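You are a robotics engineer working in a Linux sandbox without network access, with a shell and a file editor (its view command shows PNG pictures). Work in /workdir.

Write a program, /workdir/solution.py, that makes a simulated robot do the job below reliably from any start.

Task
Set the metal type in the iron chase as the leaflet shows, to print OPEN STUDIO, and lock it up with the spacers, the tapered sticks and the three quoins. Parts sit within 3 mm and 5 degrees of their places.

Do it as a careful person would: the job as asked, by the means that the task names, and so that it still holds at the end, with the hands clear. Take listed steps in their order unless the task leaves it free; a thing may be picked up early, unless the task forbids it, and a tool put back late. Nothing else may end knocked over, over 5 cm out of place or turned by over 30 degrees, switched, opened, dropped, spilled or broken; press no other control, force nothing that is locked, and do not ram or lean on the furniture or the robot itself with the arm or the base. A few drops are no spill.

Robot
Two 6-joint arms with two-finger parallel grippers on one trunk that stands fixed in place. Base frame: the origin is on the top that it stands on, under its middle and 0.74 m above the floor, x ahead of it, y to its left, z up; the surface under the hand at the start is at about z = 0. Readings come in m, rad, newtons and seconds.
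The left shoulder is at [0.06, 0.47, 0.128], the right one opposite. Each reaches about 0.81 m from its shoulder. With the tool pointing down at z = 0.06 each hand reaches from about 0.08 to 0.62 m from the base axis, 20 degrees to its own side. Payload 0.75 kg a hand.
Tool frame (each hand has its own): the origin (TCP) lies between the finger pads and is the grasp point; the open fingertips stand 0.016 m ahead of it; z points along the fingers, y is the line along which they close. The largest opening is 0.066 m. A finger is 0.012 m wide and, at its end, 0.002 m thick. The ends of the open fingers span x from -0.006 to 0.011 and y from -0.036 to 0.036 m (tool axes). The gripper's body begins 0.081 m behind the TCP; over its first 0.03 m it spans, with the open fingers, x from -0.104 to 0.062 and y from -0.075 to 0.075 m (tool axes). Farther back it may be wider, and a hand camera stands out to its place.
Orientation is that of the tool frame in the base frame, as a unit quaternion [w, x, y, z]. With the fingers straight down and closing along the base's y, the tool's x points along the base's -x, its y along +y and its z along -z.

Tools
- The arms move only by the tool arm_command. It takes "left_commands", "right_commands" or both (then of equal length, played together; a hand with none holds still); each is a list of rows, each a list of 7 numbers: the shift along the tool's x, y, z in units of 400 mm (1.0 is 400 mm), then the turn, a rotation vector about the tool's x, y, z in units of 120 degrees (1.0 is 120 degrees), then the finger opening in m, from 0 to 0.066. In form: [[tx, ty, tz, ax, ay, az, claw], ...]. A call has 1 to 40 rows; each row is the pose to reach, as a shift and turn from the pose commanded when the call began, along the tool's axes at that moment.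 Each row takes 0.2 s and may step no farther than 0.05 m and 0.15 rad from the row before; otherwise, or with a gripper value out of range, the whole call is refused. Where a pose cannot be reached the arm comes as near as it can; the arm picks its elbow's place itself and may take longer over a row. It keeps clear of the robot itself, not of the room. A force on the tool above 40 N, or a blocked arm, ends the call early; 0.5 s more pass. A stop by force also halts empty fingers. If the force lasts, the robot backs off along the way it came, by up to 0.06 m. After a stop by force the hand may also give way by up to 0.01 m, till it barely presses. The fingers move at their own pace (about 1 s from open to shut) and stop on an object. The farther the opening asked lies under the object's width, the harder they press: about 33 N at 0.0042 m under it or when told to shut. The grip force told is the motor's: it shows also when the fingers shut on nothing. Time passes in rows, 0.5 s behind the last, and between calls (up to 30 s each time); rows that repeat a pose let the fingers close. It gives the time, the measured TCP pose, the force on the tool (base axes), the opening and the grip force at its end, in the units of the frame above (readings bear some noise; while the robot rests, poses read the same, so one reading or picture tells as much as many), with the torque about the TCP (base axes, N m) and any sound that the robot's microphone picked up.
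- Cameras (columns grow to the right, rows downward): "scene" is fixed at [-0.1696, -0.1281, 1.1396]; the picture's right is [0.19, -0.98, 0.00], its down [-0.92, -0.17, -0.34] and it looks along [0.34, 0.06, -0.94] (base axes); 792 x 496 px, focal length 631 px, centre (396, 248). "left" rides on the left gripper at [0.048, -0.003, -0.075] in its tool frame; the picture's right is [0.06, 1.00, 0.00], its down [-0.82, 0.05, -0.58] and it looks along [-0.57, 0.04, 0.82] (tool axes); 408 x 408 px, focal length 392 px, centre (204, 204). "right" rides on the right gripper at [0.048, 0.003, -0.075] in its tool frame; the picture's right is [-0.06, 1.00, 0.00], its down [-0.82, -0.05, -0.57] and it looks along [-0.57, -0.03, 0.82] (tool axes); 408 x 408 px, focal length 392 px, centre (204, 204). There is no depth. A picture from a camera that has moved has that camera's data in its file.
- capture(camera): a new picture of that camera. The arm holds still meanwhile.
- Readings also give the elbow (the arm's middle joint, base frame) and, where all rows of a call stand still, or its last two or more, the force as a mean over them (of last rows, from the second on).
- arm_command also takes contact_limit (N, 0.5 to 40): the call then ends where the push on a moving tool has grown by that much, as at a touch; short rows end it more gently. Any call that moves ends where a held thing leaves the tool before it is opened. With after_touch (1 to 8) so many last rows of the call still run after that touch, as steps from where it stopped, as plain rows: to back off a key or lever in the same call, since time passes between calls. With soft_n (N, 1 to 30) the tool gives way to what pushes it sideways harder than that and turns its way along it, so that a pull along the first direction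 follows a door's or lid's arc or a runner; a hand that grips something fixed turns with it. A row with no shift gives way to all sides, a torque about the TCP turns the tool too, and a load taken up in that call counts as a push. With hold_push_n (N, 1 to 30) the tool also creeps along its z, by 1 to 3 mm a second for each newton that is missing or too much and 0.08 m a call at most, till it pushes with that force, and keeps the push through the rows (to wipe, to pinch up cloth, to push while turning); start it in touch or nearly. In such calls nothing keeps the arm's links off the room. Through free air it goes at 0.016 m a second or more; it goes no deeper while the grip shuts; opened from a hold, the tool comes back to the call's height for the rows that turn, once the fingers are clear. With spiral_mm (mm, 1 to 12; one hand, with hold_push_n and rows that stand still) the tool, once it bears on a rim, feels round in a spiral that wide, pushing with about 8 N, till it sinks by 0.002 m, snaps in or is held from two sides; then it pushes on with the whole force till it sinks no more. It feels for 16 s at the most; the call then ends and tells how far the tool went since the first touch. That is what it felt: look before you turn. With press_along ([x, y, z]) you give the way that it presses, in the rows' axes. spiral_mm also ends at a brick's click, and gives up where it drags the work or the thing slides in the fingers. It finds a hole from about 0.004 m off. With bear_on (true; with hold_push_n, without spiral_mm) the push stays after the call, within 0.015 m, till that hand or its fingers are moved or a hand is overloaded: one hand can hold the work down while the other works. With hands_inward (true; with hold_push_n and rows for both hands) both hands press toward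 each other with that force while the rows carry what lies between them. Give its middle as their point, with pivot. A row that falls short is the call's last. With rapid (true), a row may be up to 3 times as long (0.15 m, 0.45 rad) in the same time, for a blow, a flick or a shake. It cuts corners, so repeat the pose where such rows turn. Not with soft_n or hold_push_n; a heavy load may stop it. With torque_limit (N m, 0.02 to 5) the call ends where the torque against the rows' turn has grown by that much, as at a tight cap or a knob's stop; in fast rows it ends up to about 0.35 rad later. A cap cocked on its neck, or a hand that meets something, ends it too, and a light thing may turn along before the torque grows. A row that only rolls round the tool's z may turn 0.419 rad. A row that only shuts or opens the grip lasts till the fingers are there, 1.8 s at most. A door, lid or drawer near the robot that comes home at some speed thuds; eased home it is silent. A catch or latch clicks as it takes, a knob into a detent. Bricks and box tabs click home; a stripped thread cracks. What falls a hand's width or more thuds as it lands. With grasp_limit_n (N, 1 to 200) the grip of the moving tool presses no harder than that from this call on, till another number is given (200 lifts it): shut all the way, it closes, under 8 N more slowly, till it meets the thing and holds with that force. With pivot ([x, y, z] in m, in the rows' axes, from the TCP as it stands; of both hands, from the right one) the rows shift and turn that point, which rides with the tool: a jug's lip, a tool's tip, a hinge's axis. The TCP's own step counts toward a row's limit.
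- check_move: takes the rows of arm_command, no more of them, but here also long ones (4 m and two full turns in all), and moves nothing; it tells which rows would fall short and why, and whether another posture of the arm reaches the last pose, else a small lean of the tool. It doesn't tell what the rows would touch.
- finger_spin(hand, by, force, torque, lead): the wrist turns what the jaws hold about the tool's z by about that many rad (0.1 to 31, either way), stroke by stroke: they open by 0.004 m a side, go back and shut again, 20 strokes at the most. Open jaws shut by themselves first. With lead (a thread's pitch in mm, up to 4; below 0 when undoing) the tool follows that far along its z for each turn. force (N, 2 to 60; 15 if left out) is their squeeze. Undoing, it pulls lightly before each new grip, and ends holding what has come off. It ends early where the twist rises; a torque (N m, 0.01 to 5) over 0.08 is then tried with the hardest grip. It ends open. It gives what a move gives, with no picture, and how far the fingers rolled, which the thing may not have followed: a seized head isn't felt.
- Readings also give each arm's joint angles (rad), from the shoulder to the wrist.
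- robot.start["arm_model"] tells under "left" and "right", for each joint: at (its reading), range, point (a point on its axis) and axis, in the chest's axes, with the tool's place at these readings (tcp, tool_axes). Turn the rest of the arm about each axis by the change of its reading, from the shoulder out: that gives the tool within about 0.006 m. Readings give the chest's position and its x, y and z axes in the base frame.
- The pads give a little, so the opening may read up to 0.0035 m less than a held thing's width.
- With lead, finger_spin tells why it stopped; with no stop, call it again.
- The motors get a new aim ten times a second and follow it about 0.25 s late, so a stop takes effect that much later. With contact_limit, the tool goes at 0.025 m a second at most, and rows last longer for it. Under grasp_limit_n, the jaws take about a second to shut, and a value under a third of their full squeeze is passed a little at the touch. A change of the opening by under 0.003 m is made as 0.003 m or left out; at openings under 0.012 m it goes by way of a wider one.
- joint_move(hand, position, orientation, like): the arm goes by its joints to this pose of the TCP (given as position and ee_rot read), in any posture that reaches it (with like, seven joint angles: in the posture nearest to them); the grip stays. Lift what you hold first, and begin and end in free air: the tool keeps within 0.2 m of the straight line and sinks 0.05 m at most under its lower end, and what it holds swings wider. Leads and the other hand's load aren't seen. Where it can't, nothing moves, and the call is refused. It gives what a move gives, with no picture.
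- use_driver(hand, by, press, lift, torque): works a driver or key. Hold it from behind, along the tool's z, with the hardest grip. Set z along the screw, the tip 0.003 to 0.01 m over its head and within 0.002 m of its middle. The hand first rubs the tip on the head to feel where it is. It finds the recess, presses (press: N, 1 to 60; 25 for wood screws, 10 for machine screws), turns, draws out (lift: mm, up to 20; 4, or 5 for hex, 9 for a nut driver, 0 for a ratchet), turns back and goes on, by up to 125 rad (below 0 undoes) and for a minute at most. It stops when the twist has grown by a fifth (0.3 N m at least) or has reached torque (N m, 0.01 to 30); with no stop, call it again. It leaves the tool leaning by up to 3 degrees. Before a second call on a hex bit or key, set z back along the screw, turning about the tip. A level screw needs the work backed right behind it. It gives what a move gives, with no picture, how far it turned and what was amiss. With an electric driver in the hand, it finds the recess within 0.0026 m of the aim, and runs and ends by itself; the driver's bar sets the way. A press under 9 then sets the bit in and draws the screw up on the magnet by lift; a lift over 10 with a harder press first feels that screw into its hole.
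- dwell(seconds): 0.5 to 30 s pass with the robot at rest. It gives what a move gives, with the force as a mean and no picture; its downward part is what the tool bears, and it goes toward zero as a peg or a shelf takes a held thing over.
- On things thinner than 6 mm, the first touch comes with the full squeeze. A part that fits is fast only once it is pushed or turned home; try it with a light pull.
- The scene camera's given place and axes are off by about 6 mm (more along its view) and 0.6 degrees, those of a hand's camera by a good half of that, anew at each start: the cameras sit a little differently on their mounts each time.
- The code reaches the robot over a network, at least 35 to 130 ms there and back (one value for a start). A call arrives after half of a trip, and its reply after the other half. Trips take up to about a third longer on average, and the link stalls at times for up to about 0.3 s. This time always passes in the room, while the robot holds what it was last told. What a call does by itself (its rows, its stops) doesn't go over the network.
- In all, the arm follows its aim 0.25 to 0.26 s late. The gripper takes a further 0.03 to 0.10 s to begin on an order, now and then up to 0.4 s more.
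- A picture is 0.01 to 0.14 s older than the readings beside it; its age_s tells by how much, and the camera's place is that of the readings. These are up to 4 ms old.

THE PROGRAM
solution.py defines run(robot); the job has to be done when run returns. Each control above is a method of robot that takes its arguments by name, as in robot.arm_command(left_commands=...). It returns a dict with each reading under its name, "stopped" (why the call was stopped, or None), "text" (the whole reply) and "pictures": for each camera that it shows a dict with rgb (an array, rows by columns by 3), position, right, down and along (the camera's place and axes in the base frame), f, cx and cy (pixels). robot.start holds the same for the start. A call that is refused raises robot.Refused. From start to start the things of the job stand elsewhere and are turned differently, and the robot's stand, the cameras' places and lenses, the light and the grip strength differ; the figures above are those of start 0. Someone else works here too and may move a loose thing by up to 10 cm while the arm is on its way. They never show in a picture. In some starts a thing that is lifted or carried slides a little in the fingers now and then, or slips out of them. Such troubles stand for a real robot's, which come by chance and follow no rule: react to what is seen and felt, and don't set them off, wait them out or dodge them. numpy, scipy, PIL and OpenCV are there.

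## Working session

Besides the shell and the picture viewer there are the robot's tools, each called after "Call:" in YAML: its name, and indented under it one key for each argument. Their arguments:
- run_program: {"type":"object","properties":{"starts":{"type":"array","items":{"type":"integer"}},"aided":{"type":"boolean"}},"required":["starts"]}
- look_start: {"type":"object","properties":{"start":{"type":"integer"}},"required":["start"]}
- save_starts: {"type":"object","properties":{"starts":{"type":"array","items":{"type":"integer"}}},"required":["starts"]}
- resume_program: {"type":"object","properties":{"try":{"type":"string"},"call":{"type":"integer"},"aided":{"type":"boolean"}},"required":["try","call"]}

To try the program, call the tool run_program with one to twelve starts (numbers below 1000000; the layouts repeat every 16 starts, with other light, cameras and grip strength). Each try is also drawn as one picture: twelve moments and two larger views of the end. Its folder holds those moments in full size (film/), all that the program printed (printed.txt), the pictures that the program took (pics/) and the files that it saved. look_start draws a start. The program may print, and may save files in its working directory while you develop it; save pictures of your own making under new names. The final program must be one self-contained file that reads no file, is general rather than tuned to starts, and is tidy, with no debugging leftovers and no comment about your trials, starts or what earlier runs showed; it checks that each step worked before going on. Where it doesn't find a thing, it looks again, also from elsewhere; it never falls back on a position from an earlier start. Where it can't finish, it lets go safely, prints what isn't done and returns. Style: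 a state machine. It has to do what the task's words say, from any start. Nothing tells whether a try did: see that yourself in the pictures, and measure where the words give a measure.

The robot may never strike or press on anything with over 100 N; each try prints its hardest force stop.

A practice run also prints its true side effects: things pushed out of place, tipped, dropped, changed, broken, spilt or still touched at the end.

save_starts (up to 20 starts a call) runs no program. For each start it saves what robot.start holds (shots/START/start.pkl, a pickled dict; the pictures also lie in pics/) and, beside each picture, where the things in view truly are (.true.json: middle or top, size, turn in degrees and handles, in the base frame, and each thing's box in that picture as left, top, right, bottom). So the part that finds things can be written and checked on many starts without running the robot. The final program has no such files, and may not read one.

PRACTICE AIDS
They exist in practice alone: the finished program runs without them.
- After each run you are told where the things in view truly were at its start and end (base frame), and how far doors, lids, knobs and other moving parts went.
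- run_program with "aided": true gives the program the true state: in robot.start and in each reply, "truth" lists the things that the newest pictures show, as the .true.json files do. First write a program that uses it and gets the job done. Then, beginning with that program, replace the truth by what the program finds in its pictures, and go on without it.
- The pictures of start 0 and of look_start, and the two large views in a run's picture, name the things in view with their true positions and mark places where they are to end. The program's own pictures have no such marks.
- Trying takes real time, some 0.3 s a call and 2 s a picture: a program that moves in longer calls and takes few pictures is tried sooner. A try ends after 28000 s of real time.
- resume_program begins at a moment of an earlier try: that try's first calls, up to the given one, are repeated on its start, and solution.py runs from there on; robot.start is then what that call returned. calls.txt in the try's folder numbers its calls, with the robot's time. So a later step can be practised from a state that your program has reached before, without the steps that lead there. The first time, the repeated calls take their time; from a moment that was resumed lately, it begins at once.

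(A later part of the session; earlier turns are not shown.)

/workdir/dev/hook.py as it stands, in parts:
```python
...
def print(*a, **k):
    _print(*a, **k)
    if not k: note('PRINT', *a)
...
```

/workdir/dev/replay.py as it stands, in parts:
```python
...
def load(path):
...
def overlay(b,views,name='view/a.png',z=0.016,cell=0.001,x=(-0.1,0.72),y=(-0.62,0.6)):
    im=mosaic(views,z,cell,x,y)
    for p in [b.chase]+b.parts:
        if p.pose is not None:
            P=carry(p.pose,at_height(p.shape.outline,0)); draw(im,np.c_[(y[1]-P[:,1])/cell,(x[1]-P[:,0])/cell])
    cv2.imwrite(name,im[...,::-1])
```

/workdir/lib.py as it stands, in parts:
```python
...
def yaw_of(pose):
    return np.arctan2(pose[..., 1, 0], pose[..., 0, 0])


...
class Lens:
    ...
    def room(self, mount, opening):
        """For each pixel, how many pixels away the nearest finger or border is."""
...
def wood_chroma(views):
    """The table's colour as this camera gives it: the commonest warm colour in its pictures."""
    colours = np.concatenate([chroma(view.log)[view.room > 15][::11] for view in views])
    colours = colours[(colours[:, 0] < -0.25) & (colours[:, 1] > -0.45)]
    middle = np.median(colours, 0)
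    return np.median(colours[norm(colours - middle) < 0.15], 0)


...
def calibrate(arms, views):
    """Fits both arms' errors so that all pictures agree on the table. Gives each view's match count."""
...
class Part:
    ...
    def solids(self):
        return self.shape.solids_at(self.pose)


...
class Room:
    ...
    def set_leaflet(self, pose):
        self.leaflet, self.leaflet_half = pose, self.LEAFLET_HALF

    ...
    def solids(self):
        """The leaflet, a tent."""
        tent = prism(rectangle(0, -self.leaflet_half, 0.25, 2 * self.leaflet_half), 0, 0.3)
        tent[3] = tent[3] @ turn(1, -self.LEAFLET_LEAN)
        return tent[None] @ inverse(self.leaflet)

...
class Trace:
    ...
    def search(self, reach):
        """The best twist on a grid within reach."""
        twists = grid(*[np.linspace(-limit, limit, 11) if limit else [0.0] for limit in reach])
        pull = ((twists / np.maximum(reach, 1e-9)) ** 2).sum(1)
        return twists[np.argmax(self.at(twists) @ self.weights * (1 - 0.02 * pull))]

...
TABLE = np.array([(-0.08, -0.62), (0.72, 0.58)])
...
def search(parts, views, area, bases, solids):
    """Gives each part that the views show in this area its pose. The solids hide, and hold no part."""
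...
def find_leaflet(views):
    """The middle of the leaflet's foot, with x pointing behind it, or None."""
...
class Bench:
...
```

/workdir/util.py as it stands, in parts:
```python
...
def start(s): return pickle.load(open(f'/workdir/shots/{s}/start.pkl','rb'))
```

```bash
cd /workdir && cat > t.py <<'E'
import lib; lib.note=lambda *a:None
from dev.replay import *
import tracemalloc,time
tracemalloc.start()
def pk(s):
    print(s,'now %d peak %d MB'%tuple(x/1e6 for x in tracemalloc.get_traced_memory()),'%.1f'%time.process_time()); tracemalloc.reset_peak()
arms,views,d=load('runs/019_start5'); views=views[:28]; d['rec']=None
for a in arms: a.wood=wood_chroma([v for v in views if v.arm is a])
pk('load'); n=calibrate(arms,views); pk('cal'); print(n)
b=Bench(arms[0].robot); b.arms=arms; b.room.set_leaflet(find_leaflet(views)[0]); pk('leaf')
f=search([b.chase]+b.parts,views,TABLE,[0],b.solids()); pk('search')
for k in ('chase','star block'): print(k,[(round(s,2),p[:2,3],round(np.degrees(yaw_of(p))),round(c,2)) for s,p,c in f[k]])
overlay(b,views)
E
python3 t.py
```

```text
load now 147 peak 799 MB 1.7
cal now 147 peak 181 MB 12.4
[ 27  94  82 102  62   0  27  22  57  44  37   0  35  69 177 107  67 124  57 118 156  34 110 140 188 122  79 149]
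leaf now 147 peak 207 MB 13.5
search now 147 peak 308 MB 27.8
chase [(np.float64(0.41), array([ 0.3  , -0.046]), -176, np.float32(0.7)), (np.float64(0.45), array([ 0.286, -0.033]), -176, np.float32(0.6)), (np.float64(0.45), array([ 0.298, -0.018]), -176, np.float32(0.58))]
star block [(np.float64(0.87), array([0.134, 0.064]), 31, np.float32(0.55)), (np.float64(0.33), array([0.14, 0.12]), 5, np.float32(0.49)), (np.float64(0.41), array([0.223, 0.296]), 141, np.float32(0.47)), (np.float64(0.26), array([0.197, 0.369]), 174, np.float32(0.45))]
```

View /workdir/view/a.png

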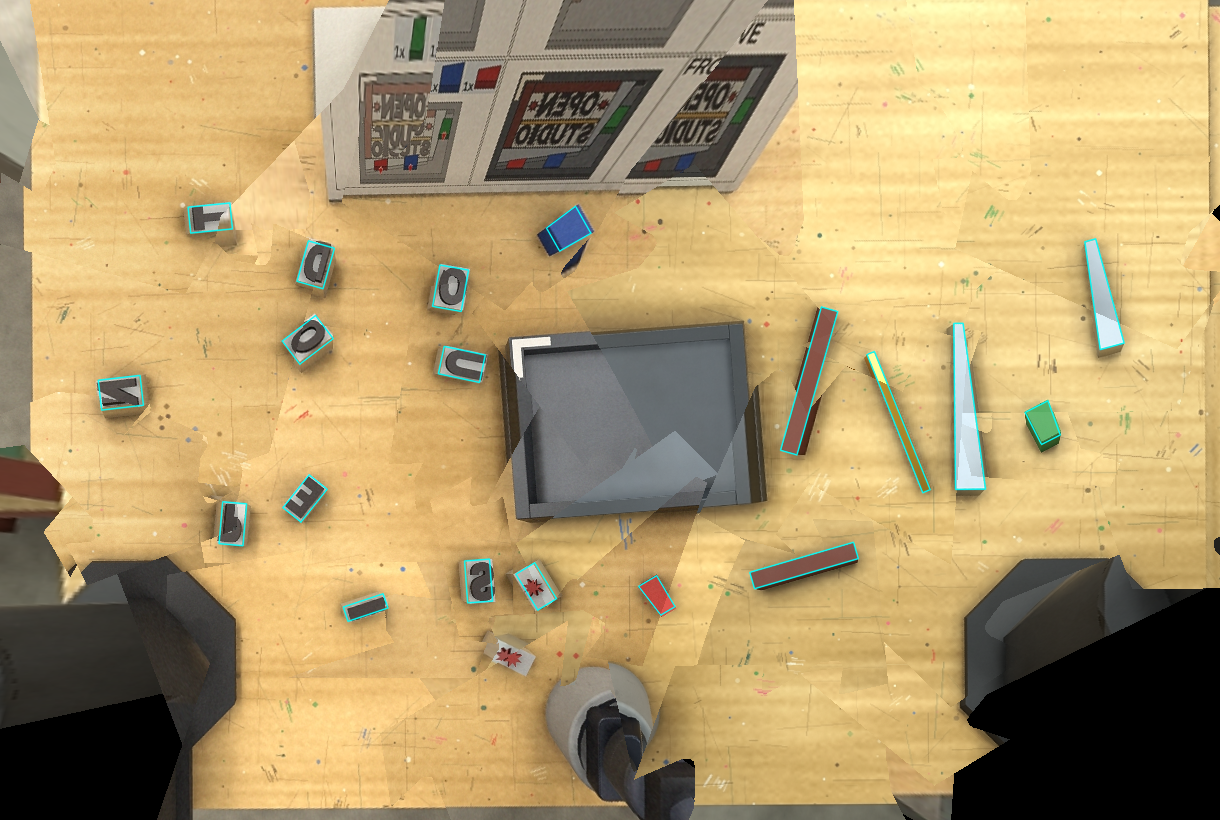

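```bash
cd /workdir; ls; cat build.sh; wc -l src/*.py dev/*.py; cat src/10_base.py src/20_kin.py src/30_grip.py src/40_view.py
```

```text
__pycache__
ba.py
build.sh
dev
e1.py
e2.py
e3.py
exp_lib.py
fitk.py
kin0.py
lib.py
mont.py
pics
runs
shots
show.py
solution.py
src
start0
t.py
util.py
view
#!/bin/bash
# usage: build.sh [dev files...]
cd /workdir; cat src/*.py > lib.py; cat lib.py "$@" > solution.py; python3 -m py_compile solution.py; wc -l solution.py
   106 src/10_base.py
    74 src/20_kin.py
    34 src/30_grip.py
    77 src/40_view.py
   104 src/45_calib.py
    88 src/50_shapes.py
   104 src/52_parts.py
    94 src/55_room.py
   101 src/56_fit.py
   181 src/57_search.py
   139 src/60_arm.py
   162 src/70_survey.py
   259 src/75_plan.py
   246 src/80_job.py
    16 dev/dbg1.py
    37 dev/e4.py
    19 dev/e5.py
    24 dev/e6.py
    16 dev/e7.py
    12 dev/e8.py
    26 dev/fake.py
    19 dev/glyph.py
    18 dev/guard.py
    24 dev/guard2.py
    13 dev/held.py
    71 dev/hook.py
    50 dev/meas.py
    28 dev/plantest.py
     7 dev/recal.py
    50 dev/replay.py
     3 dev/res.py
    25 dev/stiff.py
  2227 total
"""Sets the type for OPEN STUDIO in the iron chase and locks it up with sticks and quoins.

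The job is a state machine (class Job). The arms first survey the table and calibrate themselves
on its grain. Each part is then found, picked, put down beside its place, pushed home and
measured, in the order of the leaflet. Lengths are in metres and angles in radians.
"""

import itertools
from dataclasses import dataclass, replace

import cv2
import numpy as np
from scipy.ndimage import maximum_filter1d
from scipy.spatial.transform import Rotation

MM = 0.001
DEG = np.pi / 180


class Trouble(Exception):
    """A step could not be done as it was planned."""


# ---------------------------------------------------------------------------------------------
# Poses: 4 x 4 matrices, single or stacked
# ---------------------------------------------------------------------------------------------

def turn(axis, angle):
    """The pose that turns about the x (0), y (1) or z (2) axis."""
    angle = np.asarray(angle, float)
    pose = np.zeros(angle.shape + (4, 4))
    a, b = (axis + 1) % 3, (axis + 2) % 3
    pose[..., axis, axis] = pose[..., 3, 3] = 1
    pose[..., a, a] = pose[..., b, b] = np.cos(angle)
    pose[..., b, a] = np.sin(angle)
    pose[..., a, b] = -np.sin(angle)
    return pose


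def shift(x=0.0, y=0.0, z=0.0):
    x, y, z = np.broadcast_arrays(x, y, z)
    pose = turn(2, np.zeros(x.shape))
    pose[..., :3, 3] = np.stack([x, y, z], -1)
    return pose


def level(x, y, yaw, z=0.0):
    return shift(x, y, z) @ turn(2, yaw)


def screw(twist):
    """The pose given by a shift (first three numbers) and a rotation vector (last three)."""
    twist = np.asarray(twist, float)
    pose = shift(twist[..., 0], twist[..., 1], twist[..., 2])
    pose[..., :3, :3] = Rotation.from_rotvec(twist[..., 3:]).as_matrix()
    return pose


def unscrew(pose):
    return np.concatenate([pose[..., :3, 3], Rotation.from_matrix(pose[..., :3, :3]).as_rotvec()], -1)


def inverse(pose):
    back = np.zeros_like(pose)
    back[..., :3, :3] = np.swapaxes(pose[..., :3, :3], -1, -2)
    back[..., :3, 3] = -np.einsum('...ij,...j->...i', back[..., :3, :3], pose[..., :3, 3])
    back[..., 3, 3] = 1
    return back


def carry(pose, points):
    """Points (n x 3) moved by a pose, or by each of a stack of poses."""
    return points @ np.swapaxes(pose[..., :3, :3], -1, -2) + pose[..., None, :3, 3]


def yaw_of(pose):
    return np.arctan2(pose[..., 1, 0], pose[..., 0, 0])


def wrap(angle):
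    return (angle + np.pi) % (2 * np.pi) - np.pi


def norm(vectors):
    return np.linalg.norm(vectors, axis=-1)


def grid(*axes):
    """Every combination of the given values, one to a row."""
    return np.stack(np.meshgrid(*axes, indexing='ij'), -1).reshape(-1, len(axes))


def span(reach, step):
    """Values from -reach to reach."""
    count = int(round(reach / step))
    return np.arange(-count, count + 1) * step


DOWN = turn(1, np.pi)


def tool_pose(x, y, z, yaw, pitch=0.0, roll=0.0):
    """A tool that points down, turned by yaw and leaning by pitch and roll."""
    return level(x, y, yaw, z) @ turn(1, pitch) @ turn(0, roll) @ DOWN


# ---------------------------------------------------------------------------------------------
# Kinematics. Joints: waist, shoulder, elbow, forearm roll, wrist pitch, wrist roll
# ---------------------------------------------------------------------------------------------

UPPER_ARM, UPPER_ARM_BEND, FOREARM, WRIST_TO_TCP = 0.30585, 0.19595, 0.3, 0.1998
JOINT_LOW = np.array([-2.4, -1.2, 0.42, -1.3, 0.3, -2.86])
JOINT_HIGH = np.array([2.4, 1.15, 2.9, 1.3, 2.08, 2.86])


class Kinematics:
    """One arm's geometry, and what has been learnt of how its readings are off."""

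    # Joint offsets (6), shift and turn of the foot (6), shift and turn of the camera (6).
    SPREAD = np.r_[np.array([2, 1.5, 1.5, 5, 3, 5]) * DEG, [2 * MM] * 3, 0.4 * DEG, 0.4 * DEG, 1e-6,
                   [4 * MM] * 3, [0.4 * DEG] * 3]

    def __init__(self, shoulder, mount):
        self.shoulder = np.asarray(shoulder, float)
        self.given_mount = mount
        self.adopt(np.zeros(len(self.SPREAD)))

    def adopt(self, errors):
        self.errors = errors
        self.offsets = errors[:6]
        self.foot = shift(*self.shoulder) @ screw(errors[6:12]) @ shift(*-self.shoulder)
        self.mount = shift(*errors[12:15]) @ self.given_mount @ screw(np.r_[0, 0, 0, errors[15:18]])

    def read_pose(self, joints):
        """The tool's pose as the robot reckons it from these joints."""
        q = np.moveaxis(joints, -1, 0)
        return (shift(*self.shoulder) @ turn(2, q[0]) @ turn(1, q[1] + UPPER_ARM_BEND) @ shift(z=UPPER_ARM)
                @ turn(1, q[2] - UPPER_ARM_BEND) @ shift(z=FOREARM)
                @ turn(2, q[3]) @ turn(1, q[4]) @ turn(2, q[5]) @ shift(z=WRIST_TO_TCP))

    def read_joints(self, pose):
        """The inverse of read_pose; NaN where the pose is out of reach."""
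        wrist = pose[..., :3, 3] - WRIST_TO_TCP * pose[..., :3, 2] - self.shoulder
        out, reach = norm(wrist[..., :2]), norm(wrist)
        with np.errstate(invalid='ignore'):
            bend = np.arccos((reach ** 2 - UPPER_ARM ** 2 - FOREARM ** 2) / (2 * UPPER_ARM * FOREARM))
        waist = np.arctan2(wrist[..., 1], wrist[..., 0])
        lean = np.arctan2(out, wrist[..., 2]) - np.arctan2(FOREARM * np.sin(bend), UPPER_ARM + FOREARM * np.cos(bend))
        rest = turn(1, -lean - bend) @ turn(2, -waist) @ pose
        return np.stack([waist, lean - UPPER_ARM_BEND, bend + UPPER_ARM_BEND,
                         np.arctan2(rest[..., 1, 2], rest[..., 0, 2]),
                         np.arccos(np.clip(rest[..., 2, 2], -1, 1)),
                         np.arctan2(rest[..., 2, 1], -rest[..., 2, 0])], -1)

    def pose(self, joints):
        """Where the tool truly is at these joint readings."""
        return self.foot @ self.read_pose(joints + self.offsets)

    def joints(self, pose):
        """The joint readings at which the tool is truly at this pose."""
        return self.read_joints(inverse(self.foot) @ pose) - self.offsets

    def reaches(self, pose):
        joints = self.joints(pose)
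        both = np.stack([joints, joints + self.offsets])
        return np.all((both > JOINT_LOW) & (both < JOINT_HIGH), axis=(0, -1))

    def polar(self, pose):
        """Bearing, radius, height, yaw against the bearing, pitch and roll of a tool pose."""
        away = pose[:2, 3] - self.shoulder[:2]
        bearing = np.arctan2(away[1], away[0])
        yaw, pitch, roll = Rotation.from_matrix((pose @ DOWN)[:3, :3]).as_euler('ZYX')
        return np.array([bearing, norm(away), pose[2, 3], wrap(yaw - bearing), pitch, roll])

    def from_polar(self, polar):
        bearing, radius, z, yaw, pitch, roll = np.moveaxis(polar, -1, 0)
        return tool_pose(self.shoulder[0] + radius * np.cos(bearing), self.shoulder[1] + radius * np.sin(bearing),
                         z, bearing + yaw, pitch, roll)


# ---------------------------------------------------------------------------------------------
# The gripper's shape, in the tool frame
# ---------------------------------------------------------------------------------------------

WIDE_OPEN = 0.066
FINGERTIPS = shift(3.6 * MM, 0, 16 * MM)
# Cuts through a finger: height over its tip, its x from and to, its y (beyond the tip's inner face) from and to.
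FINGER_CUTS = np.array([[0, -1.4, 8.6, 0, 1.6], [48, -19.2, 17.7, 5, 23.2], [53, -21, 28, 5.5, 26],
                        [74, -28, 31, 7.5, 27]]) * MM
# Balls that hold the hand: x, y, z, radius.
BODY_BALLS = np.array([
    [0, 0, -0.095, 0.04], [0.012, 0.058, -0.095, 0.027], [-0.012, 0.058, -0.095, 0.027],
    [0.012, -0.058, -0.095, 0.027], [-0.012, -0.058, -0.095, 0.027], [0.052, 0, -0.08, 0.016],
    [-0.088, 0, -0.125, 0.036], [-0.05, 0, -0.14, 0.025], [0, 0, -0.15, 0.04], [0, 0, -0.2, 0.045]])
HAND_BALLS = np.r_[BODY_BALLS, [[0, 0.04, -0.05, 0.028], [0, -0.04, -0.05, 0.028],
                                [0.002, 0.034, -0.005, 0.014], [0.002, -0.034, -0.005, 0.014]]]


def finger_corners(side, opening):
    """The four corners of each cut through a finger (cuts x 4 x 3)."""
    return np.array([[(x, side * (opening / 2 + y), FINGERTIPS[2, 3] - height)
                      for x, y in ((x0, y0), (x1, y0), (x1, y1), (x0, y1))] for height, x0, x1, y0, y1 in FINGER_CUTS])


def finger_points(opening):
    """Points all over the lower parts of both fingers."""
    points = []
    for side in (-1, 1):
        tip, root = finger_corners(side, opening)[:2]
        cuts = tip + (root - tip) * np.r_[np.linspace(0, 0.56, 19), 0.65, 0.75, 0.87, 1][:, None, None]
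        points += [cuts, (cuts + np.roll(cuts, 1, 1)) / 2]
    return np.concatenate(points).reshape(-1, 3)


# ---------------------------------------------------------------------------------------------
# Pictures
# ---------------------------------------------------------------------------------------------

def camera_pose(shot):
    pose = shift(*shot['position'])
    pose[:3, :3] = Rotation.from_matrix(np.array([shot['right'], shot['down'], shot['along']]).T).as_matrix()
    return pose


def sample(image, pixels):
    """Bilinear samples of an image at pixels (... x 2)."""
    flat = np.clip(np.nan_to_num(pixels.reshape(-1, 2), nan=-9), -9, 9000).astype(np.float32)
    padded = np.pad(flat, ((0, 1024 - len(flat) % 1024), (0, 0))).reshape(-1, 1024, 2)
    values = cv2.remap(image, padded, None, cv2.INTER_LINEAR, borderMode=cv2.BORDER_CONSTANT)
    return values.reshape(-1, *image.shape[2:])[:len(flat)].reshape(pixels.shape[:-1] + image.shape[2:])


class Lens:
    def __init__(self, shot):
        self.rows, self.columns = shot['rgb'].shape[:2]
        self.focal = shot['f']
        self.centre = np.array([shot['cx'], shot['cy']]) - 0.5

    def pixels(self, points):
        """Where points of the camera's frame show."""
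        return points[..., :2] / np.maximum(points[..., 2:], 1e-3) * self.focal + self.centre

    def rays(self, pixels):
        flat = (pixels - self.centre) / self.focal
        return np.concatenate([flat, np.ones_like(flat[..., :1])], -1)

    def room(self, mount, opening):
        """For each pixel, how many pixels away the nearest finger or border is."""
        free = np.zeros((self.rows, self.columns), np.uint8)
        free[1:-1, 1:-1] = 1
        for side in (-1, 1):
            cuts = self.pixels(carry(inverse(mount), finger_corners(side, opening)))
            for lower, upper in zip(cuts, cuts[1:]):
                hull = cv2.convexHull(np.clip(np.r_[lower, upper], -2e4, 2e4).round().astype(np.int32))
                cv2.fillConvexPoly(free, hull, 0)
        return cv2.distanceTransform(free, cv2.DIST_L2, 3)


class View:
    """One picture of a hand's camera."""

    def __init__(self, arm, shot):
        self.arm, self.lens, self.opening = arm, arm.lens, arm.width
        self.rgb = np.asarray(shot['rgb'])[..., :3]
        read = camera_pose(shot) @ inverse(arm.kinematics.given_mount)
        read[:3, 3] = arm.read[:3, 3]
        self.joints = arm.kinematics.read_joints(read)
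        self.smooth = cv2.GaussianBlur(self.rgb.astype(np.float32), (0, 0), 0.7)
        self.log = np.log(self.smooth + 8)
        self.settle()

    def settle(self, nudge=np.eye(4)):
        """Works out the camera's place from the arm's calibration."""
        self.tool = self.arm.kinematics.pose(self.joints) @ nudge
        self.pose = self.tool @ self.arm.kinematics.mount
        self.eye = self.pose[:3, 3]
        self.room = self.lens.room(self.arm.kinematics.mount, self.opening)

    def pixels(self, points):
        return self.lens.pixels((points - self.eye) @ self.pose[:3, :3])

    def on_plane(self, pixels, height):
        rays = self.lens.rays(pixels) @ self.pose[:3, :3].T
        return self.eye + rays * (height - self.eye[2]) / np.minimum(rays[..., 2:], -1e-3)


def chroma(log):
    """Blueness and greenness against red, of logarithmic colours."""
    return np.stack([log[..., 2] - log[..., 0], log[..., 1] - log[..., 0]], -1)
```

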